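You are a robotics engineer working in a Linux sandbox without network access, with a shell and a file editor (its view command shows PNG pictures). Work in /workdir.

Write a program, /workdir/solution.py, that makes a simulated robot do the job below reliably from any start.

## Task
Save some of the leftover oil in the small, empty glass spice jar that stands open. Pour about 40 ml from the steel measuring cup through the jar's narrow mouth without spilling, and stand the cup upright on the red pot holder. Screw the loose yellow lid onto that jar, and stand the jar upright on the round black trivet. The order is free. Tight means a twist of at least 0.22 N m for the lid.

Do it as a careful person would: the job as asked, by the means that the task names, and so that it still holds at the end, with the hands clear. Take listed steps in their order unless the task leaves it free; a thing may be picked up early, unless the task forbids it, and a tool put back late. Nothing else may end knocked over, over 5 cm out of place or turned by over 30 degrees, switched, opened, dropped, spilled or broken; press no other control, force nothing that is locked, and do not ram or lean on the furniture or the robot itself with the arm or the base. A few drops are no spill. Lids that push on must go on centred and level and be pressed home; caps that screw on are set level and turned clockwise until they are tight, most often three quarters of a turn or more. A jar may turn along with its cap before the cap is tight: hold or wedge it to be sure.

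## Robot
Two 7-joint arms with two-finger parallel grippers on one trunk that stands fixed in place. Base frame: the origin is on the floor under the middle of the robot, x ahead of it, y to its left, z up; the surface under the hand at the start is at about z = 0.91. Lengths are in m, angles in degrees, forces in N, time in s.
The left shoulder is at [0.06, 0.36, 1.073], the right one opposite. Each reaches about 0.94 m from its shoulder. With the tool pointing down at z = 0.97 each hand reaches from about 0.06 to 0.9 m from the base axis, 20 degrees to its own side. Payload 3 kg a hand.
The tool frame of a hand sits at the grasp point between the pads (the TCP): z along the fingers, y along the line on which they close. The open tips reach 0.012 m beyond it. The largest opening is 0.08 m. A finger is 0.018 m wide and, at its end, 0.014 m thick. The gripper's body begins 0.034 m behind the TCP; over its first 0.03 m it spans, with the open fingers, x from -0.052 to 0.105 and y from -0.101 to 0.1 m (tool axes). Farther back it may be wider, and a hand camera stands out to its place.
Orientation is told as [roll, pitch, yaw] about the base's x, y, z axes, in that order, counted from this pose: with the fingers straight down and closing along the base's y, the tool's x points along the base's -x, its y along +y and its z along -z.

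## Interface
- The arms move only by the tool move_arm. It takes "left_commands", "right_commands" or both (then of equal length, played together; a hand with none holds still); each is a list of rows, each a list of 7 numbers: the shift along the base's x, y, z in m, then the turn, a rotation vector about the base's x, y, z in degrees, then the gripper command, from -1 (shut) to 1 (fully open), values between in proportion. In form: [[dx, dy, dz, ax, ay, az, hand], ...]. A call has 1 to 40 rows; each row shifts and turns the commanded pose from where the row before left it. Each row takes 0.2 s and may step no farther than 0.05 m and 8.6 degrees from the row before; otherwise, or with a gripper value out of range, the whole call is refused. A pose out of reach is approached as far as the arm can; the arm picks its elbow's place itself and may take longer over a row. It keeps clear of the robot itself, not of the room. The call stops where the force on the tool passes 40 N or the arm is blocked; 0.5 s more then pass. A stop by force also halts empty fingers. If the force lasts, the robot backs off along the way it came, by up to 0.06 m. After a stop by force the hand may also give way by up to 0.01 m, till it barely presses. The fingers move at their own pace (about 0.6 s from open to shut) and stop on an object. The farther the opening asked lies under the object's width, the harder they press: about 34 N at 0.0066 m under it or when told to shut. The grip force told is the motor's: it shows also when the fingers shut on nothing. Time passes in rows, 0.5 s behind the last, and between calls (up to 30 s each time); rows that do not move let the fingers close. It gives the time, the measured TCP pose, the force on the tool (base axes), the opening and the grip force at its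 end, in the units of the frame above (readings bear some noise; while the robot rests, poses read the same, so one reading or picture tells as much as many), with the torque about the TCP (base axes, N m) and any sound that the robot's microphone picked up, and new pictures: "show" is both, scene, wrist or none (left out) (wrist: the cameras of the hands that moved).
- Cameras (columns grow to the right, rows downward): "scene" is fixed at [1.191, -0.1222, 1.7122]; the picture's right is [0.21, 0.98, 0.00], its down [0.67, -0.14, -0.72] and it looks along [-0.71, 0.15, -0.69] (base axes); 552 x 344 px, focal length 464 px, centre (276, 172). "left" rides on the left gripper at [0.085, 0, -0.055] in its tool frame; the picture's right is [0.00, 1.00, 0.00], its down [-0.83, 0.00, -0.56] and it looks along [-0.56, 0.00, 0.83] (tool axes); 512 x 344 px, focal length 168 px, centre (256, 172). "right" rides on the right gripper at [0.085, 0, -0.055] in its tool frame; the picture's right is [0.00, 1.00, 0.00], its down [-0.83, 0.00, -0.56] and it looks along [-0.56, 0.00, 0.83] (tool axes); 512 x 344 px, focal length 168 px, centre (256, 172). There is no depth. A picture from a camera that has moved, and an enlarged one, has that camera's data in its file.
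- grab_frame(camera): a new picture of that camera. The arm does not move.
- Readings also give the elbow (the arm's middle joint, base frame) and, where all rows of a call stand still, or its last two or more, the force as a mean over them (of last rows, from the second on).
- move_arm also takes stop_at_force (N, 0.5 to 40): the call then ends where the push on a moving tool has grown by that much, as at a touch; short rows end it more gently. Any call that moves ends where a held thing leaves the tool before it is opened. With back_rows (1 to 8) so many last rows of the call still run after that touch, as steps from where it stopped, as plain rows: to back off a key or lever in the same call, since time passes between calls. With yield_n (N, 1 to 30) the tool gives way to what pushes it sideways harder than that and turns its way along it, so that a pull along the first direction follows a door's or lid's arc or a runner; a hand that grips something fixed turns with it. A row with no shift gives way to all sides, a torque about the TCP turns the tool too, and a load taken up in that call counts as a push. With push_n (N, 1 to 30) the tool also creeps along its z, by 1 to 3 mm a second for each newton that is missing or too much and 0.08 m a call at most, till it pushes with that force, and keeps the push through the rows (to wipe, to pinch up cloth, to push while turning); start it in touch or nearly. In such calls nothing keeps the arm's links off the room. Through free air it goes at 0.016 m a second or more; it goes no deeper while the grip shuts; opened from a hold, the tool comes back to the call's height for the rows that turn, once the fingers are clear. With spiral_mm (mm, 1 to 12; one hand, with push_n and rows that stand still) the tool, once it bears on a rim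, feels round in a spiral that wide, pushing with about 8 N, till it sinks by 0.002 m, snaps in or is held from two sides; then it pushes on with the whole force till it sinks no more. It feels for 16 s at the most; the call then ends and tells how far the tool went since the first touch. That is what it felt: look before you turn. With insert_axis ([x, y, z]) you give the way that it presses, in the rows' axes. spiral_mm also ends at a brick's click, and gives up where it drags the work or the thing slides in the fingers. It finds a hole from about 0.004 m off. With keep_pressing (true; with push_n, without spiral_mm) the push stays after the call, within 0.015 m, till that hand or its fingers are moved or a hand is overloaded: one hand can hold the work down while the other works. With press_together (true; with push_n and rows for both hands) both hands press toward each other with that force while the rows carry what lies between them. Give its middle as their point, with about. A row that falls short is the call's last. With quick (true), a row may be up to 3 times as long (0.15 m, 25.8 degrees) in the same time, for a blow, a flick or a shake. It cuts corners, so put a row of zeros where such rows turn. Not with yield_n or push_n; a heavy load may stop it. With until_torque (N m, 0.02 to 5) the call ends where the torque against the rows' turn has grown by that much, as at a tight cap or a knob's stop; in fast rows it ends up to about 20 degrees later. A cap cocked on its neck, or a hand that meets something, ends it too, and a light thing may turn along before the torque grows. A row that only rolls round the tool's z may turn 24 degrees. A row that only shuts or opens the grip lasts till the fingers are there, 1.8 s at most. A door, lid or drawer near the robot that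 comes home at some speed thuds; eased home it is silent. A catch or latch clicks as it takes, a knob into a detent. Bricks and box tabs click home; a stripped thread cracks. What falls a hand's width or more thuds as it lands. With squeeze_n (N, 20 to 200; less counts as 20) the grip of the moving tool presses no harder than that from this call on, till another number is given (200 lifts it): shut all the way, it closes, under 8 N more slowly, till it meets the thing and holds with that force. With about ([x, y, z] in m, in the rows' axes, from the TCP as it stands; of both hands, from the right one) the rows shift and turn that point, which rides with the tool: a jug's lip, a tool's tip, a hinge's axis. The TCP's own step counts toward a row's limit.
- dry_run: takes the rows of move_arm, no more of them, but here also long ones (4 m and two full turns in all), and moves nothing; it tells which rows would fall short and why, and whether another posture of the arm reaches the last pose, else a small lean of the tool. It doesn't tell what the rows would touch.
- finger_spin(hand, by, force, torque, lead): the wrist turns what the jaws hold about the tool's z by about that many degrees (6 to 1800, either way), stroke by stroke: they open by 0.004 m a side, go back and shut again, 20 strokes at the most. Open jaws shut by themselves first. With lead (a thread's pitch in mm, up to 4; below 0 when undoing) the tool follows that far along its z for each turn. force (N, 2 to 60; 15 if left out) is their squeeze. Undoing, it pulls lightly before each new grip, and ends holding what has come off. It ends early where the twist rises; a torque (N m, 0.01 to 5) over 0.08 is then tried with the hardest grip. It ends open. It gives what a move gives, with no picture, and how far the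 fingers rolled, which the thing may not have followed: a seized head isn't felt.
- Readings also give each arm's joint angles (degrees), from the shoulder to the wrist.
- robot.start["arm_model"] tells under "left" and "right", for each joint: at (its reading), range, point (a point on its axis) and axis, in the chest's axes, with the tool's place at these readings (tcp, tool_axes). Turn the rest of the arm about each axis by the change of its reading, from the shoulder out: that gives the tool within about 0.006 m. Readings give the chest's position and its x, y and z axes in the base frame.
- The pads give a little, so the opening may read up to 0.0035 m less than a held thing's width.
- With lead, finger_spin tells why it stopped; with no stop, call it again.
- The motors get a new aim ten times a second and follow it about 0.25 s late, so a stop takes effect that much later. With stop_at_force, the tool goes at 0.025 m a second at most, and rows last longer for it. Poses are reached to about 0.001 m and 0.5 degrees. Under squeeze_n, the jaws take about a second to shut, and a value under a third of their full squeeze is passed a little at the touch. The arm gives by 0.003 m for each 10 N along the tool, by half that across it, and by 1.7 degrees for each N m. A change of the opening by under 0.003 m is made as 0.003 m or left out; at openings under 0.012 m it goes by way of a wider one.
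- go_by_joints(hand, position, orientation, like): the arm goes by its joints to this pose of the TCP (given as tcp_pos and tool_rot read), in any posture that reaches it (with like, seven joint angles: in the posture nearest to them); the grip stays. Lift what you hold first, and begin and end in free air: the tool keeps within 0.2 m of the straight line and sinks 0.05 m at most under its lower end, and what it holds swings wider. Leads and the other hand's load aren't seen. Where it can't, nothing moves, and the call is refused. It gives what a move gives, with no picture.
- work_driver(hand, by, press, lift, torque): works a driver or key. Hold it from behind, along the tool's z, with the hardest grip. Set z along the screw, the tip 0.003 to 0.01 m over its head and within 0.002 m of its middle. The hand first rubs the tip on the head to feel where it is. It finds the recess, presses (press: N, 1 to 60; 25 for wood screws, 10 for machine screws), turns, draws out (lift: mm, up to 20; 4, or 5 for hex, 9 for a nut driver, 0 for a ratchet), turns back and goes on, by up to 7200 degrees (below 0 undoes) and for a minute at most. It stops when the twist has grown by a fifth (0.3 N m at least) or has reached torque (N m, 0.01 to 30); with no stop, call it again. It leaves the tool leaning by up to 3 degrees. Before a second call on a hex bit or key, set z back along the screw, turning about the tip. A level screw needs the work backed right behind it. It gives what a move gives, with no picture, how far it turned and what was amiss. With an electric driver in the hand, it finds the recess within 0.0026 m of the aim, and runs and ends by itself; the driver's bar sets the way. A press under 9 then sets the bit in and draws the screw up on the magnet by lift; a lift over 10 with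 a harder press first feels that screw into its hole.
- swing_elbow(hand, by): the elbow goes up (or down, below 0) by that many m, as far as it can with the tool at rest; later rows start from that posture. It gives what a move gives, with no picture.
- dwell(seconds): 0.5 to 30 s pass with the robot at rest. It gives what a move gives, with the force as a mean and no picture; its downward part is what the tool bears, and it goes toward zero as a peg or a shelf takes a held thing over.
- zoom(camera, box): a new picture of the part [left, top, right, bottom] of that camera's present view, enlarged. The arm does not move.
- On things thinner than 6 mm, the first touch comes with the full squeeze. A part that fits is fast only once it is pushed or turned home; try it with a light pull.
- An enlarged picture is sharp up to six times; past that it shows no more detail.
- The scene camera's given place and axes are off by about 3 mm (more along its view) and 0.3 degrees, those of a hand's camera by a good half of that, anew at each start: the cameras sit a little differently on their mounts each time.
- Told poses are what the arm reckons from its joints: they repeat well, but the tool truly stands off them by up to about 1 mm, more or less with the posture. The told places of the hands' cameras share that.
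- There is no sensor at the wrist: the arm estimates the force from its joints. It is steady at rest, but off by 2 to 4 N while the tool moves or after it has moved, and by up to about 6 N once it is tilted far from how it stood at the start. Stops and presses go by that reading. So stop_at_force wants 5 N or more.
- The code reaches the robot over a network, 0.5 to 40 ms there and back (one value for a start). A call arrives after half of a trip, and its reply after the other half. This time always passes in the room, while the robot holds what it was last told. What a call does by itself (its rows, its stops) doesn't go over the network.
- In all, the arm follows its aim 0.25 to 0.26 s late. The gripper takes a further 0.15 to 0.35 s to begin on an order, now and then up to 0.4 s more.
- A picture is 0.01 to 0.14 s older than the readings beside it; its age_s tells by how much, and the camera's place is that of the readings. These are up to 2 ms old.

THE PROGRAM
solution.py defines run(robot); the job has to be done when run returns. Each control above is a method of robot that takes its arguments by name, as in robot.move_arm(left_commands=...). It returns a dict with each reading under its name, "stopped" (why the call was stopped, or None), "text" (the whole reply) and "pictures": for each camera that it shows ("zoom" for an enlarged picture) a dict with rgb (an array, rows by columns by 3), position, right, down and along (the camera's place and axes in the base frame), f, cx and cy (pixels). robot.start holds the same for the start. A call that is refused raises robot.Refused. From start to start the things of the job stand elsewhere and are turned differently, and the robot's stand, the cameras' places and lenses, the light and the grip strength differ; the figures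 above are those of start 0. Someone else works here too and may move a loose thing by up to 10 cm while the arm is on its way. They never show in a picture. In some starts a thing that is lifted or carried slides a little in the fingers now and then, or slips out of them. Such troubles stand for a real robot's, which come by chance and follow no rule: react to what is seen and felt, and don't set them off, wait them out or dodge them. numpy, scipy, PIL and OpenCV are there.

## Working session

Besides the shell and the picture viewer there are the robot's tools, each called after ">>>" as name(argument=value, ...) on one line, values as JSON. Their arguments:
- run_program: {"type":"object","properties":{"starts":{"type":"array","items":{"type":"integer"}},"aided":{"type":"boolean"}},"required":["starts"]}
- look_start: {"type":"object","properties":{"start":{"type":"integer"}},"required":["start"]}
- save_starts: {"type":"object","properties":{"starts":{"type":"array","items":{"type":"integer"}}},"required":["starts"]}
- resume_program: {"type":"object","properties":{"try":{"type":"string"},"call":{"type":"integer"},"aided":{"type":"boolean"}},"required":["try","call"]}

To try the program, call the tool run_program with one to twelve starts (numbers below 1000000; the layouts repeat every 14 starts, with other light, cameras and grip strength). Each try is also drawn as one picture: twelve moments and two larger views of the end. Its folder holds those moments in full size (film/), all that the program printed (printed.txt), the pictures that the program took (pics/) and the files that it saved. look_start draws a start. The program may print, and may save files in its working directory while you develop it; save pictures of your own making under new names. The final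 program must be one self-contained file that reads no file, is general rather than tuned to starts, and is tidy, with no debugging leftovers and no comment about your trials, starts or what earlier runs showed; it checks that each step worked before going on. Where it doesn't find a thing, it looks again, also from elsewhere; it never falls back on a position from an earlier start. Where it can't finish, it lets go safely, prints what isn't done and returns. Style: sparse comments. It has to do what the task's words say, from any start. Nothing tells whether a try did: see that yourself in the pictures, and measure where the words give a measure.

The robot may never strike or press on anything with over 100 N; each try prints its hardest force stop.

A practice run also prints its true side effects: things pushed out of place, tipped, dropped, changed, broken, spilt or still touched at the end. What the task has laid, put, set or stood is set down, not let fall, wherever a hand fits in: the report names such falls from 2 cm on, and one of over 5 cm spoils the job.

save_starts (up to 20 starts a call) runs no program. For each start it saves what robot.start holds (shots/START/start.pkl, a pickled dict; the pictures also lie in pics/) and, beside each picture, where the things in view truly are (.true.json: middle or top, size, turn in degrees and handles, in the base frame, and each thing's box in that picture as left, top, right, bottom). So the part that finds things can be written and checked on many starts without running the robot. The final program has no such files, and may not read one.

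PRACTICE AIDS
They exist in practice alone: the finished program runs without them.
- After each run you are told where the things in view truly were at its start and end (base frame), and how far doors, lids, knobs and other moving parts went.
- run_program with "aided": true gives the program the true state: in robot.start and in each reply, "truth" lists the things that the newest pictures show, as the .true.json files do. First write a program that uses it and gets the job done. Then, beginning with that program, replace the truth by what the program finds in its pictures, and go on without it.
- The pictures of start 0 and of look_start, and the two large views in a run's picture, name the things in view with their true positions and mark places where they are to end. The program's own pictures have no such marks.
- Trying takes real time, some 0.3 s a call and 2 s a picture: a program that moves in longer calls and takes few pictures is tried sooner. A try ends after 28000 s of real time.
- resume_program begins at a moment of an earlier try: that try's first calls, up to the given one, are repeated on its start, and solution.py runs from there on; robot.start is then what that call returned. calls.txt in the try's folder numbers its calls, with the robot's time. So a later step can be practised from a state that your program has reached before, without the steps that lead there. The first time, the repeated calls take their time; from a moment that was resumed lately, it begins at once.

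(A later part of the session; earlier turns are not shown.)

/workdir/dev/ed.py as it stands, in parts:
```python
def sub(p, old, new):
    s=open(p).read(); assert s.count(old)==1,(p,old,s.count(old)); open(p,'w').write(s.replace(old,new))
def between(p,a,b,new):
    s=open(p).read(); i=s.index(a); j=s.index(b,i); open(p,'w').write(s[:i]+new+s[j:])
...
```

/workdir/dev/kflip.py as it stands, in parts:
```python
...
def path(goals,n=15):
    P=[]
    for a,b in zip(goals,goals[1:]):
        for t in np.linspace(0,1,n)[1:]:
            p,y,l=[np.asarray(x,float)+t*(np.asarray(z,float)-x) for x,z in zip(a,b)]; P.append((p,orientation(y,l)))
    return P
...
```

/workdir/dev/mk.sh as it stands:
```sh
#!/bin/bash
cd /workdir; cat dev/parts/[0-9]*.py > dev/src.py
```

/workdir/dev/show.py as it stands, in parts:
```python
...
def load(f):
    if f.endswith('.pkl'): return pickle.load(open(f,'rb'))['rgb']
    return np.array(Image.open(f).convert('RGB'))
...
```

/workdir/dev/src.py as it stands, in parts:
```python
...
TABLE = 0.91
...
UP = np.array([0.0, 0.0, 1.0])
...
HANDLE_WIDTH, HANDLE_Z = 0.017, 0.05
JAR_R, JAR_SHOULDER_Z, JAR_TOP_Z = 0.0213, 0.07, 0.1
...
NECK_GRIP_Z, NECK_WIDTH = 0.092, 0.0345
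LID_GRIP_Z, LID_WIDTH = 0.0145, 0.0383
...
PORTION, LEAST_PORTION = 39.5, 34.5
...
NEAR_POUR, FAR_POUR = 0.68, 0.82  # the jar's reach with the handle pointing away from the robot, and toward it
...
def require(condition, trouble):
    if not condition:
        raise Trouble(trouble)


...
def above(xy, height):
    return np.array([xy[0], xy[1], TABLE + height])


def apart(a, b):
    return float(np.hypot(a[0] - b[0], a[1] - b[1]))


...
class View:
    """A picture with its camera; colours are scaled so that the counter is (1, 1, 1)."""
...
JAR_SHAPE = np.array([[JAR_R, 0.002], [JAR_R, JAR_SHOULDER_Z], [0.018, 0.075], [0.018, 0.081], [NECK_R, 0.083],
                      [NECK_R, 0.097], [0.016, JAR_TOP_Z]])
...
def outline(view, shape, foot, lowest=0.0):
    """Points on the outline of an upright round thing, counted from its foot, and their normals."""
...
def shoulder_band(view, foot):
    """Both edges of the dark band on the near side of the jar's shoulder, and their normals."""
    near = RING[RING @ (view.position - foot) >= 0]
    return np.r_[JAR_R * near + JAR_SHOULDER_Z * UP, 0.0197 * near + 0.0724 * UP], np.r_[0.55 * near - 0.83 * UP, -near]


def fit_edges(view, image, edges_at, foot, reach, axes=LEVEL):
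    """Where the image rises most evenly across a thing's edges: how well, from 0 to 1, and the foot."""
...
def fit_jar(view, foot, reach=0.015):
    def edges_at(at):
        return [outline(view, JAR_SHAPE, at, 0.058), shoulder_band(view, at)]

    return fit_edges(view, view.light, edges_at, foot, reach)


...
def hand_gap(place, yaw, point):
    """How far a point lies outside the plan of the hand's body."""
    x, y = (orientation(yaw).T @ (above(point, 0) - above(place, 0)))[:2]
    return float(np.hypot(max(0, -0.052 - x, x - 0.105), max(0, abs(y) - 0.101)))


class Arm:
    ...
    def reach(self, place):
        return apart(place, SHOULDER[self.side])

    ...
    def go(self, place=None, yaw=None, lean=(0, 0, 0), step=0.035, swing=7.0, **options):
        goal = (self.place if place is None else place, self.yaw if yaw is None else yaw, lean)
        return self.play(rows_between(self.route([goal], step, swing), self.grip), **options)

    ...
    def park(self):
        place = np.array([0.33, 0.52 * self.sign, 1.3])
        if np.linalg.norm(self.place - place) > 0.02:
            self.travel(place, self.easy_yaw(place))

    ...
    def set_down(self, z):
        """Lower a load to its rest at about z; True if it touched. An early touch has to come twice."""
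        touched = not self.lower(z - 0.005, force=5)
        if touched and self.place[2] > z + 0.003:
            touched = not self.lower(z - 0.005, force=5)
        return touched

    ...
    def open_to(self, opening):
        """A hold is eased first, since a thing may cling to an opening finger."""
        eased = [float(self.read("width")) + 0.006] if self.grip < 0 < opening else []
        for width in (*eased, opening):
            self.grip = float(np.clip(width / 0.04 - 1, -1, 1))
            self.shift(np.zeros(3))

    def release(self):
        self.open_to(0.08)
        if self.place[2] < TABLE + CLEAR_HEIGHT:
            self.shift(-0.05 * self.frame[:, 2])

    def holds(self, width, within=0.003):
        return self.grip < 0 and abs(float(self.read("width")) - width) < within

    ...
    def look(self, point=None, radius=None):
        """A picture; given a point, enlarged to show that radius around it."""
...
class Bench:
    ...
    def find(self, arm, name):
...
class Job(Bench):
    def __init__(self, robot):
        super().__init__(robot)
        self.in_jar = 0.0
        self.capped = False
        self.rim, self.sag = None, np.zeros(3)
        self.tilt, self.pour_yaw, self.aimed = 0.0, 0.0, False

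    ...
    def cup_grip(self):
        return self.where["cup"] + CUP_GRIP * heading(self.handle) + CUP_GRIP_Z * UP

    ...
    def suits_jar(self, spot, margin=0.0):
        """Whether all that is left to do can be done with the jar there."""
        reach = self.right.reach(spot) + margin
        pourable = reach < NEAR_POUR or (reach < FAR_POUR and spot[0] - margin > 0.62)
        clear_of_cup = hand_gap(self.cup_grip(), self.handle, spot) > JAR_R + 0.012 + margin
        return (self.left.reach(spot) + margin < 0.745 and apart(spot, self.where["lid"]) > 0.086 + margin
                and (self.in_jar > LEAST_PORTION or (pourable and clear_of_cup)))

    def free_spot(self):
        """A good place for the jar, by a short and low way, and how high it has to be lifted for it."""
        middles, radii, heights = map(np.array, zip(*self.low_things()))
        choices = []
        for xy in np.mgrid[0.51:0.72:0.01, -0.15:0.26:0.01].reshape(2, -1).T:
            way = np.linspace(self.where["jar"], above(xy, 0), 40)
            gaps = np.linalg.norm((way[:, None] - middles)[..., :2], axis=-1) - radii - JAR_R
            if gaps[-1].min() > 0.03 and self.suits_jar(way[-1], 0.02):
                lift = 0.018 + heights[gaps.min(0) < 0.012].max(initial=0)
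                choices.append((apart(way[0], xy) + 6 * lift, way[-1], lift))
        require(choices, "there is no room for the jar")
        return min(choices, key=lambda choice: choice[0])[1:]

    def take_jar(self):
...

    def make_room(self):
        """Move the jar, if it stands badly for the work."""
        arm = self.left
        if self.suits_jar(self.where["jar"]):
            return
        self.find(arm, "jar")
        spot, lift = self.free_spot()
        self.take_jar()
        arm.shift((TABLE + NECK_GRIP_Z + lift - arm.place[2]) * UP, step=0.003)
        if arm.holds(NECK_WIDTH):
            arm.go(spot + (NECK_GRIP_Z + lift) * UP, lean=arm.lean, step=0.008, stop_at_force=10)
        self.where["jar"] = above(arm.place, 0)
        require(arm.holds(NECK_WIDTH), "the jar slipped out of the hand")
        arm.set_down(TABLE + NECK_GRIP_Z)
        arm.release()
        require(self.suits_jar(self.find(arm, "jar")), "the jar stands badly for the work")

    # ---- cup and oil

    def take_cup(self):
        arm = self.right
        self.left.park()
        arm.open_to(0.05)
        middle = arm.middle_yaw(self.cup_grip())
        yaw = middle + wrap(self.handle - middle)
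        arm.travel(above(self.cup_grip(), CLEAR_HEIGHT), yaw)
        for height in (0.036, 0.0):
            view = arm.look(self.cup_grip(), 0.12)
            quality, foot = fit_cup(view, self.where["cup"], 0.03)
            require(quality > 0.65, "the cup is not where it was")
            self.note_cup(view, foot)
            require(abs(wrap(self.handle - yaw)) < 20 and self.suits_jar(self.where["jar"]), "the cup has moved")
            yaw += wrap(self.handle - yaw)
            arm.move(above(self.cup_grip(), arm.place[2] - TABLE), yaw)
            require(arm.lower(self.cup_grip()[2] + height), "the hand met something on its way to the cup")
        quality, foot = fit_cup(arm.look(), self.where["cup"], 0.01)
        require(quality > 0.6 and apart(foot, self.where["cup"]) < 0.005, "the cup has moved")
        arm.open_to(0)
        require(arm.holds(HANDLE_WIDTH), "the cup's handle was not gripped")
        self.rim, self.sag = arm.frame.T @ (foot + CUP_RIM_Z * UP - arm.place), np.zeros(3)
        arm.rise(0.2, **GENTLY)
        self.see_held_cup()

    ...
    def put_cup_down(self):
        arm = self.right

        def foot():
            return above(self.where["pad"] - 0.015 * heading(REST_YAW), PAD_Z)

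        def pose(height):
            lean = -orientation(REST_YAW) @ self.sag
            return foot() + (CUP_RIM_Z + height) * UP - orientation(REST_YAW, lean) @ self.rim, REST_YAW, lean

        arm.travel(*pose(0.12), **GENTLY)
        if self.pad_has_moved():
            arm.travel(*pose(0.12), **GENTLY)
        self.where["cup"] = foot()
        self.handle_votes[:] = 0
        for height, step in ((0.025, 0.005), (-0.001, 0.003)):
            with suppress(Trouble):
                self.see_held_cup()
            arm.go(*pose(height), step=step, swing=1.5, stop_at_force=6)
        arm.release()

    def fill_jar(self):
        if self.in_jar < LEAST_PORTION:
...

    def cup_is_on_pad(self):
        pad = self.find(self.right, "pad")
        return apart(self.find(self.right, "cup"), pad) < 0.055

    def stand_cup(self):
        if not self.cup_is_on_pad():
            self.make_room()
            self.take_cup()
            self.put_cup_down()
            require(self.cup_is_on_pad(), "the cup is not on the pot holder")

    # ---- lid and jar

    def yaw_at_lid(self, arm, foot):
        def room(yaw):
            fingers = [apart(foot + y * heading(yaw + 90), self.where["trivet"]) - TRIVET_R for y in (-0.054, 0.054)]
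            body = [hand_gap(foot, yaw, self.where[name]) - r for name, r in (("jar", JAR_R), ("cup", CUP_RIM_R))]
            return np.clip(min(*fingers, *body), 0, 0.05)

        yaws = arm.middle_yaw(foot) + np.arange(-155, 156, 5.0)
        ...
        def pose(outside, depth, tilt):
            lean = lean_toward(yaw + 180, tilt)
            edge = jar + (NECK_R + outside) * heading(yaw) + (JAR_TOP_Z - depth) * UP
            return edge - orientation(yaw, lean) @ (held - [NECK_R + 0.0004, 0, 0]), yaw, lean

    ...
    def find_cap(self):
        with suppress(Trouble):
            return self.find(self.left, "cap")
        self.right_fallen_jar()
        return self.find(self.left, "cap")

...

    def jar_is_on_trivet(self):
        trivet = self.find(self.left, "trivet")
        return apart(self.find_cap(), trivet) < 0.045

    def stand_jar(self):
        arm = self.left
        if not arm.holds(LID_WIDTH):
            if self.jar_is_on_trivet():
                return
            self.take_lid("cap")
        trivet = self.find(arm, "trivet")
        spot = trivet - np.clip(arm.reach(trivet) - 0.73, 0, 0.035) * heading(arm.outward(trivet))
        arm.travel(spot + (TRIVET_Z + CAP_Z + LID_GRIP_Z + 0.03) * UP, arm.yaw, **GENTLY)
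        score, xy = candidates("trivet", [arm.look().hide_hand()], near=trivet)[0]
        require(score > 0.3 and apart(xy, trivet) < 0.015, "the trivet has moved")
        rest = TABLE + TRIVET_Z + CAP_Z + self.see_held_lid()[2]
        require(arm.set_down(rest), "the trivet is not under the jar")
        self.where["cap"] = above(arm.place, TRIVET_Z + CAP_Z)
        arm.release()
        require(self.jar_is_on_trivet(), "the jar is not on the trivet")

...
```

```bash
cd /workdir && cat dev/parts/50_arm.py dev/parts/60_bench.py; cat dev/ed.py dev/dbg.sh dev/debug.py dev/p_held2.py
```

```text
# ---------------------------------------------------------------- arms

def orientation(yaw, lean=(0, 0, 0)):
    """Fingers down, turned by yaw, then leant by a level rotation vector."""
    return turn(lean, 1) @ turn(UP, yaw) @ FINGERS_DOWN


def lean_toward(direction, degrees):
    """The lean that swings the finger tips toward a level direction."""
    return degrees * heading(direction - 90.0)


def rows_between(poses, grip):
    """Rows through poses; the robot takes them to 0.1 mm and 0.01 degrees, so remainders are carried on."""
    (place, frame), rows = poses[0], []
    for next_place, next_frame in poses[1:]:
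        step = np.round(next_place - place, 4)
        swing = np.round(Rotation.from_matrix(next_frame @ frame.T).as_rotvec(degrees=True), 2)
        place, frame = place + step, turn(swing, 1) @ frame
        rows.append([*step.tolist(), *swing.tolist(), grip])
    return rows


def side_way(point, direction, yaw):
    """Goals that turn a hand level and bring it to a point from the side."""
    along, level = heading(direction), lean_toward(direction, 90)
    return [(point - back * along + up * UP, yaw, share * level)
            for back, up, share in ((0.3, 0.14, 0), (0.16, 0.05, 1), (0.06, 0, 1), (0, 0, 1))]


def hand_gap(place, yaw, point):
    """How far a point lies outside the plan of the hand's body."""
    x, y = (orientation(yaw).T @ (above(point, 0) - above(place, 0)))[:2]
    return float(np.hypot(max(0, -0.052 - x, x - 0.105), max(0, abs(y) - 0.101)))


class Arm:
    def __init__(self, robot, side, readings):
        self.robot, self.side, self.readings = robot, side, readings
        self.sign = 1 if side == "left" else -1
        self.grip = 1.0
        self.mount = CAMERA_PLACE
        self.white = (160.0, 160.0, 160.0)

    def read(self, name):
        return np.array(self.readings[f"{self.side}_{name}"])

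    @property
    def place(self):
        return self.read("tcp_pos")

    @property
    def frame(self):
        return Rotation.from_euler("xyz", self.read("tool_rot"), degrees=True).as_matrix() @ FINGERS_DOWN

    @property
    def lean(self):
        along = self.frame[:, 2]
        return lean_toward(bearing(along), np.degrees(np.arccos(np.clip(-along[2], -1, 1))))

    @property
    def yaw(self):
        """Counted through whole turns, as the last joint stands."""
        twist = bearing(-(turn(self.lean, -1) @ self.frame)[:, 0])
        rough = self.outward(self.place) + self.sign * self.read("joint angles")[6]
        return rough + wrap(twist - rough)

    def outward(self, place):
        return bearing(place[:2] - SHOULDER[self.side])

    def middle_yaw(self, place):
        return self.outward(place) - 45 * self.sign

    def easy_yaw(self, place):
        return float(np.clip(self.yaw, self.middle_yaw(place) - 115, self.middle_yaw(place) + 115))

    def reach(self, place):
        return apart(place, SHOULDER[self.side])

    def drawn_in(self, place):
        return place - max(0, self.reach(place) - 0.69) * heading(self.outward(place))

    def call(self, control, **arguments):
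        try:
            reply = getattr(self.robot, control)(**arguments)
        except self.robot.Refused as refusal:
            raise Trouble(f"{control} was refused: {refusal}") from refusal
        self.readings.update(reply)
        return reply

    def play(self, rows, **options):
        for first in range(0, len(rows), 40):
            reply = self.call("move_arm", **{f"{self.side}_commands": rows[first:first + 40]}, **options)
            if reply["stopped"]:
                break
        return reply

    def route(self, goals, step, swing):
        """Poses from here through goals of (place, yaw, lean), no more than a step and a swing apart."""
        now = (self.place, self.yaw, self.lean)
        poses = [(self.place, self.frame)]
        for goal in goals:
            change = [np.asarray(b, float) - a for a, b in zip(now, goal)]
            turning = np.hypot(change[1], np.linalg.norm(change[2]))
            count = int(max(1, np.ceil(np.linalg.norm(change[0]) / step), np.ceil(turning / swing)))
            for share in np.arange(1, count + 1) / count:
                place, yaw, lean = (a + share * d for a, d in zip(now, change))
                poses.append((place, orientation(yaw, lean)))
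            now = [np.asarray(b, float) for b in goal]
        return poses

    def follow(self, poses):
        """Ease into the first of the poses, then go through them."""
        place, frame = poses[0]
        swing = Rotation.from_matrix(frame @ self.frame.T).as_rotvec(degrees=True)
        lead_in = [(self.place + share * (place - self.place), turn(swing, share) @ self.frame)
                   for share in np.arange(4) / 4]
        return self.play(rows_between(lead_in + poses, self.grip))

    def go(self, place=None, yaw=None, lean=(0, 0, 0), step=0.035, swing=7.0, **options):
        goal = (self.place if place is None else place, self.yaw if yaw is None else yaw, lean)
        return self.play(rows_between(self.route([goal], step, swing), self.grip), **options)

    def move(self, place=None, yaw=None, lean=(0, 0, 0), **options):
        """A move through free air that has to arrive."""
        place, yaw = self.place if place is None else place, self.yaw if yaw is None else yaw
        for _ in range(3):
            stopped = self.go(place, yaw, lean, **options)["stopped"]
            if stopped:
                raise Trouble(stopped.split(";")[0])
            if np.linalg.norm(self.place - place) < 0.002:
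                return
        require(np.linalg.norm(self.place - place) < 0.006 and abs(self.yaw - yaw) < 3,
                f"the {self.side} hand did not get where it should")

    def rise(self, height, **options):
        if self.place[2] < TABLE + height - 0.005:
            self.move(above(self.place, height), lean=self.lean, **options)

    def swing(self, place, yaw):
        """Go high up by the joints; on a straight way the shoulder may flip over and run into its stop."""
        outward = self.outward(place)
        posture = [-self.sign * outward, 0, 0, 100, 0, 85, self.sign * (yaw - outward)]
        first, last = (self.drawn_in(above(each, max(SWING_HEIGHT, each[2] - TABLE))) for each in (self.place, place))
        if first[2] > self.place[2] + 0.005:
            self.move(first, lean=self.lean)
        with suppress(Trouble):
            self.call("go_by_joints", hand=self.side, position=last.tolist(),
                      orientation=[0, 0, float(wrap(yaw))], like=[float(angle) for angle in posture])

    def travel(self, place, yaw, lean=(0, 0, 0), **options):
        """Up, across and down, over everything on the counter."""
        self.rise(CLEAR_HEIGHT, **options)
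        if self.grip > 0 and (apart(self.place, place) > 0.2 or abs(self.read("joint angles")[2]) > 60):
            self.swing(place, yaw)
        if place[2] < TABLE + CLEAR_HEIGHT:
            self.move(above(place, CLEAR_HEIGHT), yaw, lean, **options)
        self.move(place, yaw, lean, **options)

    def park(self):
        place = np.array([0.33, 0.52 * self.sign, 1.3])
        if np.linalg.norm(self.place - place) > 0.02:
            self.travel(place, self.easy_yaw(place))

    def hover(self, point, height, nadir=False):
        """Stand over a point with the fingers or, for nadir, with the camera."""
        yaw = self.outward(point) - 160 * self.sign if nadir and self.reach(point) > 0.6 else self.easy_yaw(point)
        self.travel(self.drawn_in(point + height * UP + nadir * CAMERA_PLACE[0] * heading(yaw)), yaw)

    def approach(self, way):
        for goal in way[1:-1]:
            self.move(*goal)
        require(not self.go(*way[-1], step=0.005, stop_at_force=8)["stopped"], f"the {self.side} hand met something")

    def withdraw(self, way):
        self.open_to(0.08)
        for goal in way[-2::-1]:
            self.go(*goal)

    def lower(self, z, force=7):
        """Down to z or to a touch; True if nothing was touched."""
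        return not self.shift((z - self.place[2]) * UP, step=0.005, stop_at_force=force)["stopped"]

    def set_down(self, z):
        """Lower a load to its rest at about z; True if it touched. An early touch has to come twice."""
        touched = not self.lower(z - 0.005, force=5)
        if touched and self.place[2] > z + 0.003:
            touched = not self.lower(z - 0.005, force=5)
        return touched

    def roll(self, degrees, step, **options):
        count = int(np.ceil(abs(degrees) / step))
        return self.play([[0, 0, 0, 0, 0, float(degrees / count), self.grip]] * count, **options)

    def shift(self, by, step=0.01, **options):
        count = int(max(1, np.ceil(np.linalg.norm(by) / step)))
        poses = [(place, FINGERS_DOWN) for place in np.linspace(np.zeros(3), by, count + 1)]
        return self.play(rows_between(poses, self.grip), **options)

    def open_to(self, opening):
        """A hold is eased first, since a thing may cling to an opening finger."""
        eased = [float(self.read("width")) + 0.006] if self.grip < 0 < opening else []
        for width in (*eased, opening):
            self.grip = float(np.clip(width / 0.04 - 1, -1, 1))
            self.shift(np.zeros(3))

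    def release(self):
        self.open_to(0.08)
        if self.place[2] < TABLE + CLEAR_HEIGHT:
            self.shift(-0.05 * self.frame[:, 2])

    def holds(self, width, within=0.003):
        return self.grip < 0 and abs(float(self.read("width")) - width) < within

    def view_of(self, picture):
        axes = np.array([picture["right"], picture["down"], picture["along"]])
        return View(picture, self.place + axes.T @ CAMERA_AXES @ self.mount, self.white)

    def picture(self, camera):
        return self.call("grab_frame", camera=camera)["pictures"][camera]

    def look(self, point=None, radius=None):
        """A picture; given a point, enlarged to show that radius around it."""
        self.call("dwell", seconds=0.5)
        if point is None:
            return self.view_of(self.picture(self.side))
        seen = CAMERA_AXES @ (self.frame.T @ (point - self.place) - self.mount)
        corners = seen + radius * heading(np.arange(0, 360, 30.0)) @ self.frame @ CAMERA_AXES.T
        lens = self.robot.start["pictures"][self.side]
        size = np.array(lens["rgb"].shape[1::-1])
        uv = [lens["cx"], lens["cy"]] + lens["f"] * corners[:, :2] / np.maximum(corners[:, 2:], 0.01)
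        half = np.clip(np.ptp(uv, axis=0) / 2, size / 12, size / 2)
        middle = np.clip((uv.min(0) + uv.max(0)) / 2, half, size - half)
        box = np.clip([*(middle - half), *(middle + half)], 0, [*size, *size])
        return self.view_of(self.call("zoom", camera=self.side, box=box.tolist())["pictures"]["zoom"])

    def calibrate(self):
        self.call("dwell", seconds=0.5)
        picture = self.picture(self.side)
        self.mount = CAMERA_PLACE + camera_offset(picture, float(self.read("width")))
        self.white = counter_colour(picture)
        return self.view_of(picture).hide_hand()


# ---------------------------------------------------------------- finding things

OVERLOOKS = [(0.45, 0.2, 0), (0.52, -0.02, 0), (0.5, 0.3, 40), (0.6, 0.12, -60)]
CLOSE_LOOKS = {  # fit, least quality, the hand's height, the height and radius to be shown
    "jar": (fit_jar, 0.45, 0.2, 0.08, 0.05), "cup": (fit_cup, 0.65, 0.24, CUP_RIM_Z, 0.14),
    "lid": (fit_lid, 0.45, 0.2, LID_Z, 0.05), "cap": (fit_lid, 0.45, 0.17, LID_Z, 0.05),
    "fallen cap": (fit_fallen_cap, 0.55, 0.17, JAR_R, 0.07)}


class Bench:
    """Both arms, and the foot of each thing where it was seen last. The cap is the lid on the jar."""

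    def __init__(self, robot):
        readings = dict(robot.start)
        self.left, self.right = Arm(robot, "left", readings), Arm(robot, "right", readings)
        self.where = {}
        self.handle_votes = np.zeros(len(BEARINGS))
        self.lid_upside_down = False

    @property
    def handle(self):
        return float(BEARINGS[np.argmax(self.handle_votes)])

    def other(self, arm):
        return self.right if arm is self.left else self.left

    def note_cup(self, view, foot):
        """Glare can hide the handle in one view, so views count together while the cup stays put."""
        kept = 0.7 if apart(foot, self.where["cup"]) < 0.004 else 0
        self.handle_votes = kept * self.handle_votes + handle_scores(view, foot)
        self.where["cup"] = foot

    def foot(self, name, xy):
        height = CAP_Z if name == "cap" else 0
        for support, top in (("pad", PAD_Z), ("trivet", TRIVET_Z)):
            if name in CLOSE_LOOKS and apart(xy, self.where[support]) < 0.085:
                height += top
        return above(xy, height)

    def overlook(self, arm, x, y, yaw):
        arm.travel(np.array([x, y * arm.sign, 1.3]), yaw * arm.sign)

    def survey(self):
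        for arm in (self.left, self.right):
            self.overlook(arm, *OVERLOOKS[0])
        views = [self.left.calibrate(), self.right.calibrate()]
        for name in ("pad", "trivet", "cup", "jar", "lid"):
            self.where[name] = above(candidates(name, views)[0][1], 0)

    def guesses(self, arm, name):
        def likely(views, near, most):
            return [self.foot(name, xy) for score, xy in candidates(name, views, near)[:most] if score > 0]

        last = self.where[name]
        yield last
        yield from likely([arm.look().hide_hand()], last, 1)
        for pair in (OVERLOOKS[:2], OVERLOOKS[2:]):
            views = []
            for spot in pair:
                self.overlook(arm, *spot)
                views.append(arm.look().hide_hand())
            yield from likely(views, last if name == "cap" else None, 3)  # other jars have such a cap too

    def inspect(self, arm, name, guess):
        """A close look at where a thing should be; its foot, or None."""
        if name not in CLOSE_LOOKS:
            arm.hover(guess, 0.26)
            score, xy = candidates(name, [arm.look().hide_hand()], near=guess)[0]
            return above(xy, 0) if score > 0.3 else None
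        fit, least, hand_height, height, radius = CLOSE_LOOKS[name]
        for _ in range(2):
            arm.hover(guess, hand_height, nadir=name != "cup")
            view = arm.look(guess + height * UP, radius)
            quality, foot, *_ = fit(view, guess, 0.04)
            if quality > least and apart(foot, guess) < 0.015:
                break
            guess = self.foot(name, foot)
        if quality < least:
            return None
        if name == "cup":
            self.note_cup(view, foot)
        if name == "lid":
            self.lid_upside_down = looks_hollow(view, foot)
        return foot

    def find(self, arm, name):
        self.other(arm).park()
        for guess in self.guesses(arm, name):
            foot = self.inspect(arm, name, guess)
            if foot is not None:
                self.where[name] = foot
                return foot
        raise Trouble(f"the {name} was not found")
def sub(p, old, new):
    s=open(p).read(); assert s.count(old)==1,(p,old,s.count(old)); open(p,'w').write(s.replace(old,new))
def between(p,a,b,new):
    s=open(p).read(); i=s.index(a); j=s.index(b,i); open(p,'w').write(s[:i]+new+s[j:])
B,V,S,F,O,A,N,J=[f'/workdir/dev/parts/{n}.py' for n in ('10_base','20_view','30_survey','40_fits','45_oil','50_arm','60_bench','70_job')]
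#!/bin/bash
cd /workdir; bash dev/mk.sh; cat dev/src.py dev/debug.py $1 > solution.py; python -c "import ast;ast.parse(open('solution.py').read())"


# ================= development hooks
import pickle as _pickle, time as _time
from PIL import Image as _Image
_logf = open('log.txt', 'w')
np.set_printoptions(precision=4, suppress=True, linewidth=200)
def log(*a): print(*a, file=_logf, flush=True)
_count = [0]
def keep(view, name, **extra):
    _count[0] += 1
    white = getattr(view, '_white', 160.0)
    d = dict(rgb=np.uint8(np.clip(np.nan_to_num(view.rgb) * white + .5, 0, 255)), white=white, right=view.axes[0], down=view.axes[1], along=view.axes[2],
             position=view.position, f=view.f, cx=view.centre[0], cy=view.centre[1], **extra)
    _pickle.dump(d, open(f'{_count[0]:03d}_{name}.pkl', 'wb'))
_vi = View.__init__
def _vinit(self, picture, position=None, white=(160.0, 160.0, 160.0)):
    _vi(self, picture, position, white); self._white = np.float32(white)
View.__init__ = _vinit
def true_now(readings):
    T = {}
    for t in readings.get('truth', []):
        if 'centre' not in t: continue
        n = {'measuring cup': 'cup', 'paprika jar': 'jar', 'pot holder': 'pad'}.get(t['name'], t['name'])
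        if n == 'lid' and t['centre'][1] < -0.3: continue
        if n in ('cup', 'jar', 'pad', 'lid', 'trivet'): T[n] = t
    return T
import inspect as _inspect
_look = Arm.look
_ARM = {}
def _look_kept(self, point=None, radius=None):
    v = _look(self, point, radius); _ARM[self.side] = self
    name = _inspect.stack()[1].function
    keep(v, f'{self.side[0]}_{name}', point=point, place=self.place, frame=self.frame, mount=self.mount, yaw=self.yaw, truth=true_now(self.readings))
    log(f'[{_count[0]:03d}] t={self.readings["time"]:.0f} look {self.side} {name} at', self.place, f'yaw {self.yaw:.0f} q', np.int32(self.read('joint angles')), 'elb', self.read('elbow').round(2), {k: t['centre'] + [t['yaw'], t['tilt']] for k, t in true_now(self.readings).items() if k in ('cup', 'jar', 'lid')})
    return v
Arm.look = _look_kept
def _logged(f):
    def g(*a, **k):
        r = f(*a, **k); log('     ', f.__name__, [x for x in a if isinstance(x, (str, float, int))], '->', r); return r
    return g
CLOSE_LOOKS = {k: (_logged(v[0]), *v[1:]) for k, v in CLOSE_LOOKS.items()}
for _n in [n for n in globals() if n.startswith('fit_') and n != 'fit_edges'] + ['candidates', 'looks_hollow']: globals()[_n] = _logged(globals()[_n])
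_call = Arm.call
def _call_logged(self, control, **k):
    r = _call(self, control, **k)
    extra = [l for l in r['text'].split('\n') if any(w in l.lower() for w in ('sound', 'heard', 'thud', 'click', 'crack', 'short', 'left the', 'slid'))]
    if r['stopped'] or extra: log('   !!', self.side, control, r['stopped'], extra, self.place, self.read('width'))
    return r
Arm.call = _call_logged
def _traced(cls, n):
    f = getattr(cls, n)
    def g(self, *a, **k):
        log('>>', n, [x for x in a if isinstance(x, (str, float, int))]); r = f(self, *a, **k)
        if r is not None: log('<<', n, r)
        return r
    setattr(cls, n, g)
for _n in ('find', 'free_spot', 'take_jar', 'make_room', 'take_cup', 'tip', 'pour', 'gauge_jar', 'put_cup_down', 'pad_has_moved', 'stand_cup', 'take_lid', 'see_held_lid',
           'set_lid_on', 'start_thread', 'tighten', 'turn_until_tight', 'stand_jar', 'let_go', 'put_lid_down', 'flip_lid', 'find_cap', 'right_fallen_jar', 'take_fallen_jar', 'fallen_grip', 'lay_jar_down', 'regain_lid'):
    if hasattr(Job, _n): _traced(Job, _n)
_ti = Trouble.__init__
def _tinit(self, *a):
    log('TROUBLE', *a); _ti(self, *a)
Trouble.__init__ = _tinit
def _motion(n):
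    f = getattr(Arm, n)
    def g(self, *a, **k):
        r = f(self, *a, **k)
        log('       .', self.side, n, [round(float(x), 4) for x in a], k, 'at', self.place, f'yaw {self.yaw:.1f} w {float(self.read("width")):.4f} g {float(self.read("gripper_force"))} F', self.read('contact_force'),
            'Tz', self.readings['left_torque'][2], self.readings['right_torque'][2], f't={self.readings["time"]:.0f}')
        return r
    setattr(Arm, n, g)
for _n in ('roll', 'lower', 'open_to'): _motion(_n)
_swing = Arm.swing
def _swing_logged(self, place, yaw):
    q = np.int32(self.read('joint angles')); _swing(self, place, yaw)
    log('       ~ swing', self.side, q, '->', np.int32(self.read('joint angles')), self.place, f'yaw {self.yaw:.0f} want {yaw:.0f} t={self.readings["time"]:.0f}')
Arm.swing = _swing_logged
_gauge = Job.gauge_jar
def _gauge_logged(self):
    log('IN_JAR by cup', self.in_jar); _gauge(self)
Job.gauge_jar = _gauge_logged
def resumed(robot):
    robot.start['pictures'] = {s: robot.grab_frame(camera=s)['pictures'][s] for s in ('left', 'right')}
    return Job(robot)


def run(robot):
    job = resumed(robot); L = job.left; L.grip = -1.0
    def show(tag):
        L.look(); L.look(L.place - 0.045 * UP, 0.06); j = true_now(L.readings).get('jar')
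        print(tag, L.place, L.read('width'), L.read('contact_force'), j and (j['centre'], j['tilt'], j['foot_top_z']))
    show('gripped')
    L.shift((TABLE + NECK_GRIP_Z + 0.018 - L.place[2]) * UP, step=0.003); show('lifted')
    start = L.place; goal = above([0.71, 0.08], NECK_GRIP_Z + 0.018)
    for k in (1, 2, 3):
        print(L.go(start + (goal - start) * k / 3, lean=L.lean, step=0.008, stop_at_force=10)['stopped']); show('carry')
```

```bash
cd /workdir && ls runs/058_start530017 runs/057_start530017; cat runs/058_start530017/printed.txt | head -20; cat dev/tfall2.py | head -30; cat dev/show.py; cat dev/lg.sh; cat dev/parts/30_survey.py
```

```text
runs/057_start530017:
001_l_show.pkl
002_l_show.pkl
003_l_show.pkl
004_l_show.pkl
005_l_show.pkl
006_l_show.pkl
007_l_show.pkl
008_l_show.pkl
calls.txt
film
film.png
log.txt
pics
printed.txt
solution.py

runs/058_start530017:
001_l_show.pkl
002_l_show.pkl
003_l_show.pkl
004_l_show.pkl
005_l_show.pkl
006_l_show.pkl
007_l_show.pkl
008_l_show.pkl
009_l_show.pkl
010_l_show.pkl
calls.txt
film
film.png
log.txt
pics
printed.txt
solution.py
gripped [0.7942 0.0368 1.0017] 0.0357 [-0.1  0.5  0.4] ([0.794, 0.037, 0.96], 0, [0.91, 1.01])
lifted [0.794  0.0369 1.0204] 0.0325 [-0.6 -0.3 -2.1] ([0.795, 0.037, 0.96], 0, [0.91, 1.01])
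None
carry [0.7655 0.0519 1.0205] 0.0325 [-0.4  0.4  2.6] ([0.78, 0.046, 0.962], 17, [0.908, 1.017])
None
carry [0.7385 0.0653 1.0191] 0.0325 [0.2 0.5 0. ] ([0.756, 0.059, 0.962], 21, [0.907, 1.017])
None
carry [0.7099 0.0795 1.0204] 0.0325 [ 0.2 -0.8 -1.2] ([0.726, 0.073, 0.963], 20, [0.908, 1.018])
import sys,pickle,numpy as np,cv2,time
sys.path.insert(0,'dev')
from src import *
from show import tile
ims=[];names=[]
for f in sys.argv[1:]:
    d=pickle.load(open(f,'rb'))
    v=View(d,white=d['white'])
    s,xy=candidates('fallen cap',[v])[0]
    t=time.time(); q,p,a=fit_fallen_cap(v,above(xy,0),0.02)
    print(f,round(s,2),xy.round(4),'->',round(q,2),p.round(4),a,round(time.time()-t,1),'middle',(p-0.045*heading(a)).round(4))
    im=d['rgb'].copy()
    for s_,t_ in [(0,0),(-.067,0),(-.095,0),(.009,0),(0,LID_R),(0,-LID_R)]:
        cv2.circle(im,np.int32(v.project(p+JAR_R*UP+s_*heading(a)+t_*heading(a+90))).tolist(),4,(255,0,0),-1)
    ims.append(im);names.append(f'{f[5:8]} {q:.2f}')
tile(ims,4,names=names)
import sys,pickle,numpy as np,cv2
from PIL import Image
def load(f):
    if f.endswith('.pkl'): return pickle.load(open(f,'rb'))['rgb']
    return np.array(Image.open(f).convert('RGB'))
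def tile(ims,ncol,out='/workdir/dev/t.png',names=None,W=1600):
    w=W//ncol; h=int(w*344/512); o=[]
    for i,im in enumerate(ims):
        k=min(w/im.shape[1],h/im.shape[0]); im=cv2.resize(im,(int(im.shape[1]*k),int(im.shape[0]*k)),interpolation=cv2.INTER_AREA)
        c=np.zeros((h,w,3),np.uint8); c[:im.shape[0],:im.shape[1]]=im
        if names: cv2.putText(c,names[i],(3,12),0,0.4,(255,255,0),1)
        o.append(c)
    while len(o)%ncol: o.append(o[0]*0)
    Image.fromarray(np.vstack([np.hstack(o[i:i+ncol]) for i in range(0,len(o),ncol)])).save(out)
if __name__=='__main__':
    fs=sys.argv[2:]; tile([load(f) for f in fs],int(sys.argv[1]),names=[f.replace('runs/','').replace('start','')[:-4] for f in fs])
#!/bin/bash
# compact log
sed -E "s/np.float64//g; s/array//g; s/stopped in row ([0-9]+) \([a-z]+ hand\): (.{40})[^[]*/row \1 \2 /; s/([0-9]\.[0-9]{4})[0-9]+/\1/g; s/ +/ /g" /workdir/runs/$1/log.txt
# ---------------------------------------------------------------- overview of the counter

CELL = 0.0025
GRID = np.stack(np.meshgrid(np.arange(0.22, 0.98, CELL), np.arange(-0.62, 0.62, CELL), indexing="ij"), -1)


def plan_view(view, image, height):
    return view.sample(np.dstack([GRID, np.full(GRID.shape[:2], TABLE + height)]), image)


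def shifted(plan, offset):
    move = np.float32([[1, 0, -offset[1] / CELL], [0, 1, -offset[0] / CELL]])
    return cv2.warpAffine(plan, move, plan.shape[::-1], borderValue=np.nan)


def known_mean(values, share=0.5):
    values = np.asarray(values)
    count = np.isfinite(values).sum(0)
    return np.where(count >= max(1, share * len(values)), np.nansum(values, 0) / np.maximum(count, 1), np.nan)


def band_mean(plan, inner, outer):
    n = int(outer / CELL)
    radius = np.hypot(*np.mgrid[-n:n + 1, -n:n + 1]) * CELL
    kernel = ((radius >= inner) & (radius <= outer)).astype(np.float32)
    kernel /= kernel.sum()
    known = cv2.filter2D(np.isfinite(plan).astype(np.float32), -1, kernel, borderType=cv2.BORDER_CONSTANT)
    total = cv2.filter2D(np.nan_to_num(plan), -1, kernel, borderType=cv2.BORDER_CONSTANT)
    return np.where(known > 0.6, total / np.maximum(known, 0.1), np.nan).astype(np.float32)


def lid_score(view, base=0.0):
    yellow = np.clip(plan_view(view, view.yellow, base + LID_Z - 0.004), 0, 0.35) / 0.35
    return band_mean(yellow, 0, 0.015) - 2 * band_mean(yellow, 0.03, 0.04)


def cap_score(view):
    return lid_score(view, CAP_Z)


def pad_score(view):
    red = np.clip(plan_view(view, view.red, PAD_Z) * 5 - 1, 0, 1)
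    return band_mean(red, 0, 0.1) - band_mean(red, 0.13, 0.15)


def trivet_score(view):
    light = cv2.GaussianBlur(plan_view(view, view.light, TRIVET_Z), (3, 3), 1)
    steps = [shifted(light, (TRIVET_R + 0.007) * u) - shifted(light, (TRIVET_R - 0.005) * u)
             for u in heading(np.arange(0, 360, 12.0))]
    colour = plan_view(view, np.maximum(view.red, view.yellow), TRIVET_Z)
    return known_mean(np.tanh(np.array(steps) / 0.3)) - 2 * band_mean(np.maximum(colour, 0), 0, 0.08)


def cup_score(view):
    light = plan_view(view, view.light, CUP_RIM_Z)
    dx, dy = cv2.Sobel(light, cv2.CV_32F, 0, 1) / 8, cv2.Sobel(light, cv2.CV_32F, 1, 0) / 8
    rim = []
    for u in heading(np.arange(0, 360, 10.0)):
        across = cv2.dilate(abs(dx * u[0] + dy * u[1]) - 1.5 * abs(dx * u[1] - dy * u[0]), np.ones((2, 2)))
        rim.append(shifted(np.where(np.isfinite(dx), np.tanh(across / 0.04), np.nan), CUP_RIM_R * u + CELL / 2))
    oil = band_mean(np.clip(plan_view(view, view.yellow, CUP_RIM_Z), 0, 0.2) / 0.2, 0, 0.035)
    return 0.8 * known_mean(rim, 0.6) + 0.4 * np.minimum(oil, 0.5)


def jar_score(view):
    """A slim column of glass edges, with plain counter to both sides and no colour in it."""
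    edges = view.edges
    plain = np.nanmedian(plan_view(view, edges, 0)[(abs(GRID - [0.62, 0]) < [0.2, 0.3]).all(-1)])
    busy = np.tanh(np.maximum(edges - 2 * plain, 0) / 0.025)
    away = GRID - view.position[:2]
    side = away[..., ::-1] * [1, -1] / np.maximum(np.linalg.norm(away, axis=-1, keepdims=True), 1e-6)
    levels = [band_mean(plan_view(view, busy, h), 0, 0.02) for h in (0.02, 0.055, 0.075, 0.095)]
    beside = [view.sample(np.dstack([GRID + s * side, np.full(GRID.shape[:2], TABLE + h)]), busy)
              for s in (-0.04, -0.033, 0.033, 0.04) for h in (0.02, 0.04, 0.06, 0.08, 0.1)]
    colour = band_mean(plan_view(view, np.maximum(view.yellow, view.red), 0.095), 0, 0.018)
    column = np.average(levels, 0, [1, 1, 2, 2]) + 0.5 * np.minimum(np.min(levels, 0), 0.4)
    return column - 1.5 * known_mean(beside) - 3 * np.maximum(colour - 0.05, 0)


SCORES = {"lid": lid_score, "cap": cap_score, "fallen cap": lid_score, "pad": pad_score,
          "trivet": trivet_score, "cup": cup_score, "jar": jar_score}


def candidates(name, views, near=None):
    """The likeliest places of a thing within its hand's reach, as (score, xy), on which the views agree."""
    scores = np.array([SCORES[name](view) for view in views])
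    seen = np.isfinite(scores).sum(0)
    weakest = np.where(np.isfinite(scores), scores, np.inf).min(0)
    total = np.nan_to_num((known_mean(scores, 0) + weakest) / 2 * np.where(seen > 1, 1, 0.7), nan=-1)
    shoulder = SHOULDER["right" if name in ("cup", "pad") else "left"]
    across, reach = -np.sign(shoulder[1]) * GRID[..., 1], np.linalg.norm(GRID - shoulder, axis=-1)
    total[(GRID[..., 0] < 0.28) | (across > 0.25) | (across < -0.5) | (reach > 0.92)] = -1
    if near is not None:
        total[np.linalg.norm(GRID - near[:2], axis=-1) > 0.13] = -1
    found = []
    for _ in range(3):
        best = np.unravel_index(np.argmax(total), total.shape)
        found.append((float(total[best]), GRID[best].copy()))
        total[np.linalg.norm(GRID - GRID[best], axis=-1) < 0.05] = -1
    return found
```

```bash
cd /workdir && python dev/show.py 4 runs/058_start530017/00[1-8]*.pkl && cat > dev/theld9.py <<'E'
import sys,pickle,numpy as np,cv2,time
sys.path.insert(0,'dev')
from src import *
for f in sys.argv[1:]:
    d=pickle.load(open(f,'rb'))
    v=View(d,white=d['white'])
    t=d['truth'].get('jar')
    guess=d['place']-NECK_GRIP_Z*UP
    def edges_at(at): return [outline(v, JAR_SHAPE, at, 0.058), shoulder_band(v, at)]
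    t0=time.time()
    q,foot=fit_edges(v,v.light,edges_at,guess,0.02,axes=np.array([UP]))
    q2,foot2=fit_jar(v,above(guess,0),0.005)
    q3,foot3=fit_jar(v,guess,0.005)
    print(f[-16:],'tcp',d['place'].round(4),'true',t and (t['centre'],t['tilt']),'| z-free',round(q,2),foot.round(4),'| on table',round(q2,2),foot2.round(4),'| in hand',round(q3,2),foot3.round(4))
E
python dev/theld9.py runs/058_start530017/*.pkl
```

```text
7/001_l_show.pkl tcp [0.7942 0.0368 1.0017] true ([0.794, 0.037, 0.96], 0) | z-free 0.1 [0.7942 0.0368 0.9093] | on table 0.63 [0.7936 0.0356 0.91  ] | in hand 0.63 [0.7933 0.0356 0.9097]
7/002_l_show.pkl tcp [0.7942 0.0368 1.0017] true ([0.794, 0.037, 0.96], 0) | z-free 0.04 [0.7942 0.0368 0.911 ] | on table 0.57 [0.7936 0.0355 0.91  ] | in hand 0.61 [0.7936 0.0356 0.9097]
7/003_l_show.pkl tcp [0.794  0.0369 1.0204] true ([0.795, 0.037, 0.96], 0) | z-free 0.13 [0.794  0.0369 0.9468] | on table 0.74 [0.7943 0.0352 0.91  ] | in hand 0.21 [0.7894 0.0372 0.9284]
7/004_l_show.pkl tcp [0.794  0.0369 1.0204] true ([0.795, 0.037, 0.96], 0) | z-free 0.14 [0.794  0.0369 0.9377] | on table 0.78 [0.7942 0.0352 0.91  ] | in hand 0.24 [0.7891 0.0371 0.9284]
7/005_l_show.pkl tcp [0.7655 0.0518 1.0205] true ([0.78, 0.046, 0.962], 17) | z-free 0.13 [0.7655 0.0518 0.9127] | on table 0.39 [0.7712 0.0478 0.91  ] | in hand 0.19 [0.7612 0.052  0.9285]
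7/006_l_show.pkl tcp [0.7655 0.0519 1.0205] true ([0.78, 0.046, 0.962], 17) | z-free 0.09 [0.7655 0.0519 0.9401] | on table 0.24 [0.7703 0.0505 0.91  ] | in hand 0.13 [0.7635 0.0473 0.9285]
7/007_l_show.pkl tcp [0.7385 0.0653 1.0191] true ([0.756, 0.059, 0.962], 21) | z-free 0.11 [0.7385 0.0653 0.9382] | on table 0.15 [0.738  0.0622 0.91  ] | in hand 0.07 [0.7404 0.0708 0.9271]
7/008_l_show.pkl tcp [0.7385 0.0653 1.0191] true ([0.756, 0.059, 0.962], 21) | z-free 0.09 [0.7385 0.0653 0.9378] | on table 0.12 [0.7379 0.0621 0.91  ] | in hand 0.15 [0.7377 0.0608 0.9271]
7/009_l_show.pkl tcp [0.7099 0.0795 1.0204] true ([0.726, 0.073, 0.963], 21) | z-free 0.13 [0.7099 0.0795 0.9396] | on table 0.39 [0.7169 0.0751 0.91  ] | in hand 0.18 [0.7054 0.0798 0.9284]
7/010_l_show.pkl tcp [0.7099 0.0795 1.0204] true ([0.726, 0.073, 0.963], 20) | z-free 0.12 [0.7099 0.0795 0.9398] | on table 0.17 [0.7066 0.0794 0.91  ] | in hand 0.15 [0.7085 0.0752 0.9284]
```

View /workdir/dev/t.png

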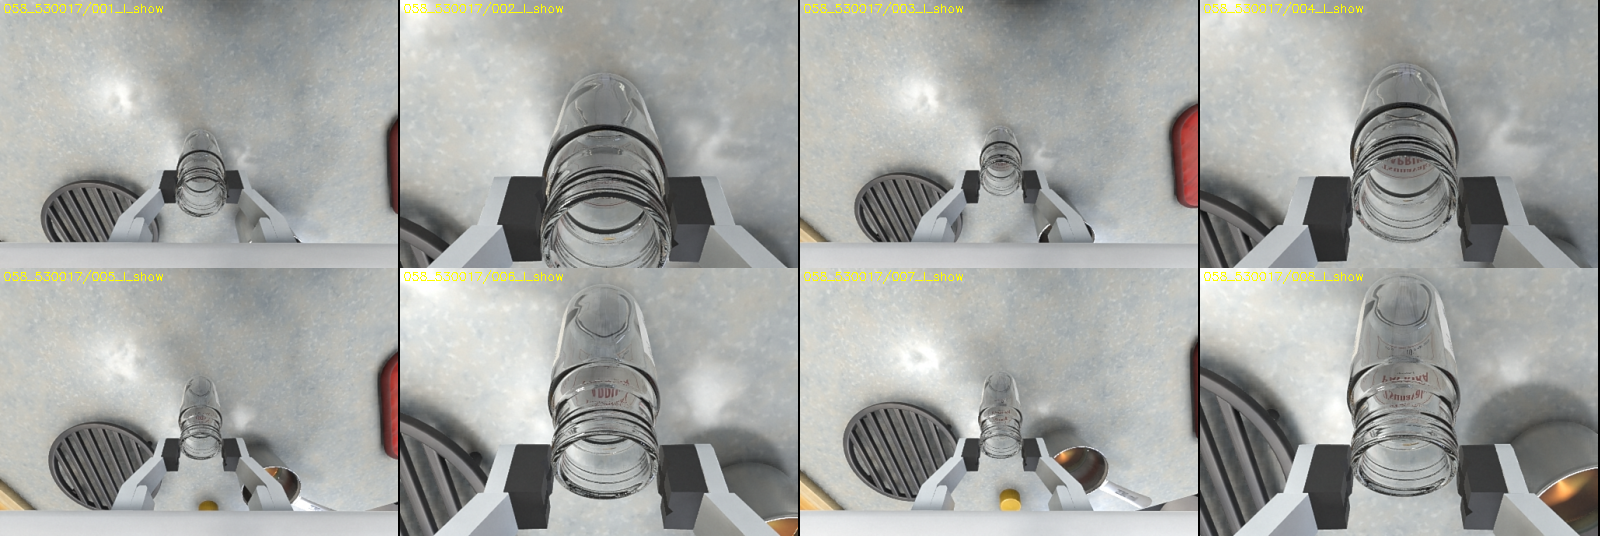

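```bash
cd /workdir && cat > /tmp/e1.py <<'E'
import sys; sys.path.insert(0,'dev')
from ed import *
sub(J,'''        self.capped = False
        self.rim,''','''        self.capped = self.cup_set_down = self.jar_set_down = False
        self.rim,''')
between(J,'        reach = self.right.reach(spot) + margin\n','    def free_spot','''        reach, poured = self.right.reach(spot) + margin, self.in_jar > LEAST_PORTION
        pourable = reach < NEAR_POUR or (reach < FAR_POUR and spot[0] - margin > 0.62)
        clear_of_cup = hand_gap(self.cup_grip(), self.handle, spot) > JAR_R + 0.012 + margin
        cappable = self.left.reach(spot) + margin < 0.745 and apart(spot, self.where["lid"]) > 0.086 + margin
        return self.capped or (cappable and (poured or pourable) and (clear_of_cup or (poured and self.cup_set_down)))

''')
between(J,'    def make_room(self):','    # ---- cup and oil','''    def see_held_jar(self):
        """How well the jar is seen to hang upright in the hand."""
        arm = self.left
        foot = arm.place - NECK_GRIP_Z * UP
        view = arm.look(foot + 0.06 * UP, 0.06)
        return arm.holds(NECK_WIDTH) * max(fit_jar(view, foot - slid * UP, 0.002)[0] for slid in (0, 0.004, 0.008))

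    def carry_jar(self, spot, lift):
        """In short legs, since a jar that has slid down to the counter would be dragged over."""
        arm = self.left
        yaw, lean, least = arm.yaw, arm.lean, 0.55 * self.see_held_jar()
        first, last = (above(xy, NECK_GRIP_Z + lift) for xy in (arm.place, spot))
        for place in np.linspace(first, last, int(apart(first, last) / 0.02) + 2):
            if arm.go(place, yaw, lean, step=0.004, stop_at_force=10)["stopped"] or self.see_held_jar() <= least:
                break
        self.where["jar"] = above(arm.place, 0)
        if arm.holds(NECK_WIDTH):
            arm.set_down(TABLE + NECK_GRIP_Z)
        arm.release()

    def make_room(self):
        """Move the jar, if it stands badly for the work."""
        if not self.suits_jar(self.where["jar"]):
            self.find(self.left, "jar")
            spot, lift = self.free_spot()
            self.take_jar()
            self.carry_jar(spot, lift)
            require(self.suits_jar(self.find(self.left, "jar")), "the jar stands badly for the work")

''')
sub(J,'''        arm = self.right
        self.left.park()
        arm.open_to(0.05)
''','''        arm, self.cup_set_down = self.right, False
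        self.left.park()
        arm.open_to(0.05)
''')
sub(J,'''            arm.go(*pose(height), step=step, swing=1.5, stop_at_force=6)
        arm.release()
''','''            arm.go(*pose(height), step=step, swing=1.5, stop_at_force=6)
        self.cup_set_down = arm.holds(HANDLE_WIDTH)
        arm.release()
''')
between(J,'    def cup_is_on_pad(self):','    # ---- lid and jar','''    def cup_is_placed(self):
        pad = self.find(self.right, "pad")
        self.cup_set_down &= apart(self.find(self.right, "cup"), pad) < 0.055
        return self.cup_set_down

    def stand_cup(self):
        if not self.cup_is_placed():
            self.make_room()
            self.take_cup()
            self.put_cup_down()
            require(self.cup_is_placed(), "the cup is not set down on the pot holder")

''')
sub(J,'''    def jar_is_on_trivet(self):
        trivet = self.find(self.left, "trivet")
        return apart(self.find_cap(), trivet) < 0.045
''','''    def jar_is_placed(self):
        trivet = self.find(self.left, "trivet")
        self.jar_set_down &= apart(self.find_cap(), trivet) < 0.045
        return self.jar_set_down
''')
sub(J,'''            if self.jar_is_on_trivet():
                return''','''            if self.jar_is_placed():
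                return''')
sub(J,'''        arm.release()
        require(self.jar_is_on_trivet(), "the jar is not on the trivet")''','''        self.jar_set_down = arm.holds(LID_WIDTH)
        arm.release()
        require(self.jar_is_placed(), "the jar is not set down on the trivet")''')
sub('/workdir/dev/debug.py',"'find', 'free_spot', 'take_jar',","'find', 'free_spot', 'take_jar', 'see_held_jar', 'carry_jar',")
E
python /tmp/e1.py && bash dev/mk.sh && grep -h "<< free_spot" runs/*/log.txt | sed -E 's/np.float64//; s/array//' | sort | uniq -c | sort -rn | head -30; for f in runs/*/log.txt; do if grep -q "<< free_spot" $f; then d=$(dirname $f); s=${d##*start}; echo -n "$((s%14)) "; fi; done | tr ' ' '\n' | sort -n | uniq -c | tr '\n' ';'
```

```text
     11 << free_spot (([0.71, 0.09, 0.91]), (0.006))
      8 << free_spot (([0.65, 0.16, 0.91]), (0.006))
      5 << free_spot (([0.71, 0.08, 0.91]), (0.006))
      5 << free_spot (([0.7 , 0.04, 0.91]), (0.006))
      5 << free_spot (([0.69, 0.15, 0.91]), (0.006))
      5 << free_spot (([0.6 , 0.01, 0.91]), (0.006))
      3 << free_spot (([0.58, 0.05, 0.91]), (0.024))
      2 << free_spot (([0.68, 0.14, 0.91]), (0.018))
      2 << free_spot (([0.57, 0.06, 0.91]), (0.024))
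      2 << free_spot (([0.57, 0.02, 0.91]), (0.024))
      1 << free_spot (([0.71, 0.09, 0.91]), (0.018))
      1 << free_spot (([0.71, 0.08, 0.91]), (0.018))
      1 << free_spot (([0.7 , 0.09, 0.91]), (0.006))
      1 << free_spot (([0.7 , 0.02, 0.91]), (0.018))
      1 << free_spot (([0.7 , 0.02, 0.91]), (0.006))
      1 << free_spot (([0.68, 0.14, 0.91]), (0.006))
      1 << free_spot (([0.65, 0.16, 0.91]), (0.018))
      1 << free_spot (([0.65, 0.15, 0.91]), (0.006))
      1 << free_spot (([0.59, 0.03, 0.91]), (0.018))
      1 << free_spot (([0.59, 0.03, 0.91]), (0.006))
      1 << free_spot (([0.57, 0.04, 0.91]), (0.024))
      1 << free_spot (([ 0.54, -0.14,  0.91]), (0.069))
      1 << free_spot (([ 0.53, -0.14,  0.91]), (0.069))
      8 1;      7 3;      7 5;      7 6;      6 9;      7 10;      6 11;      6 12;
```

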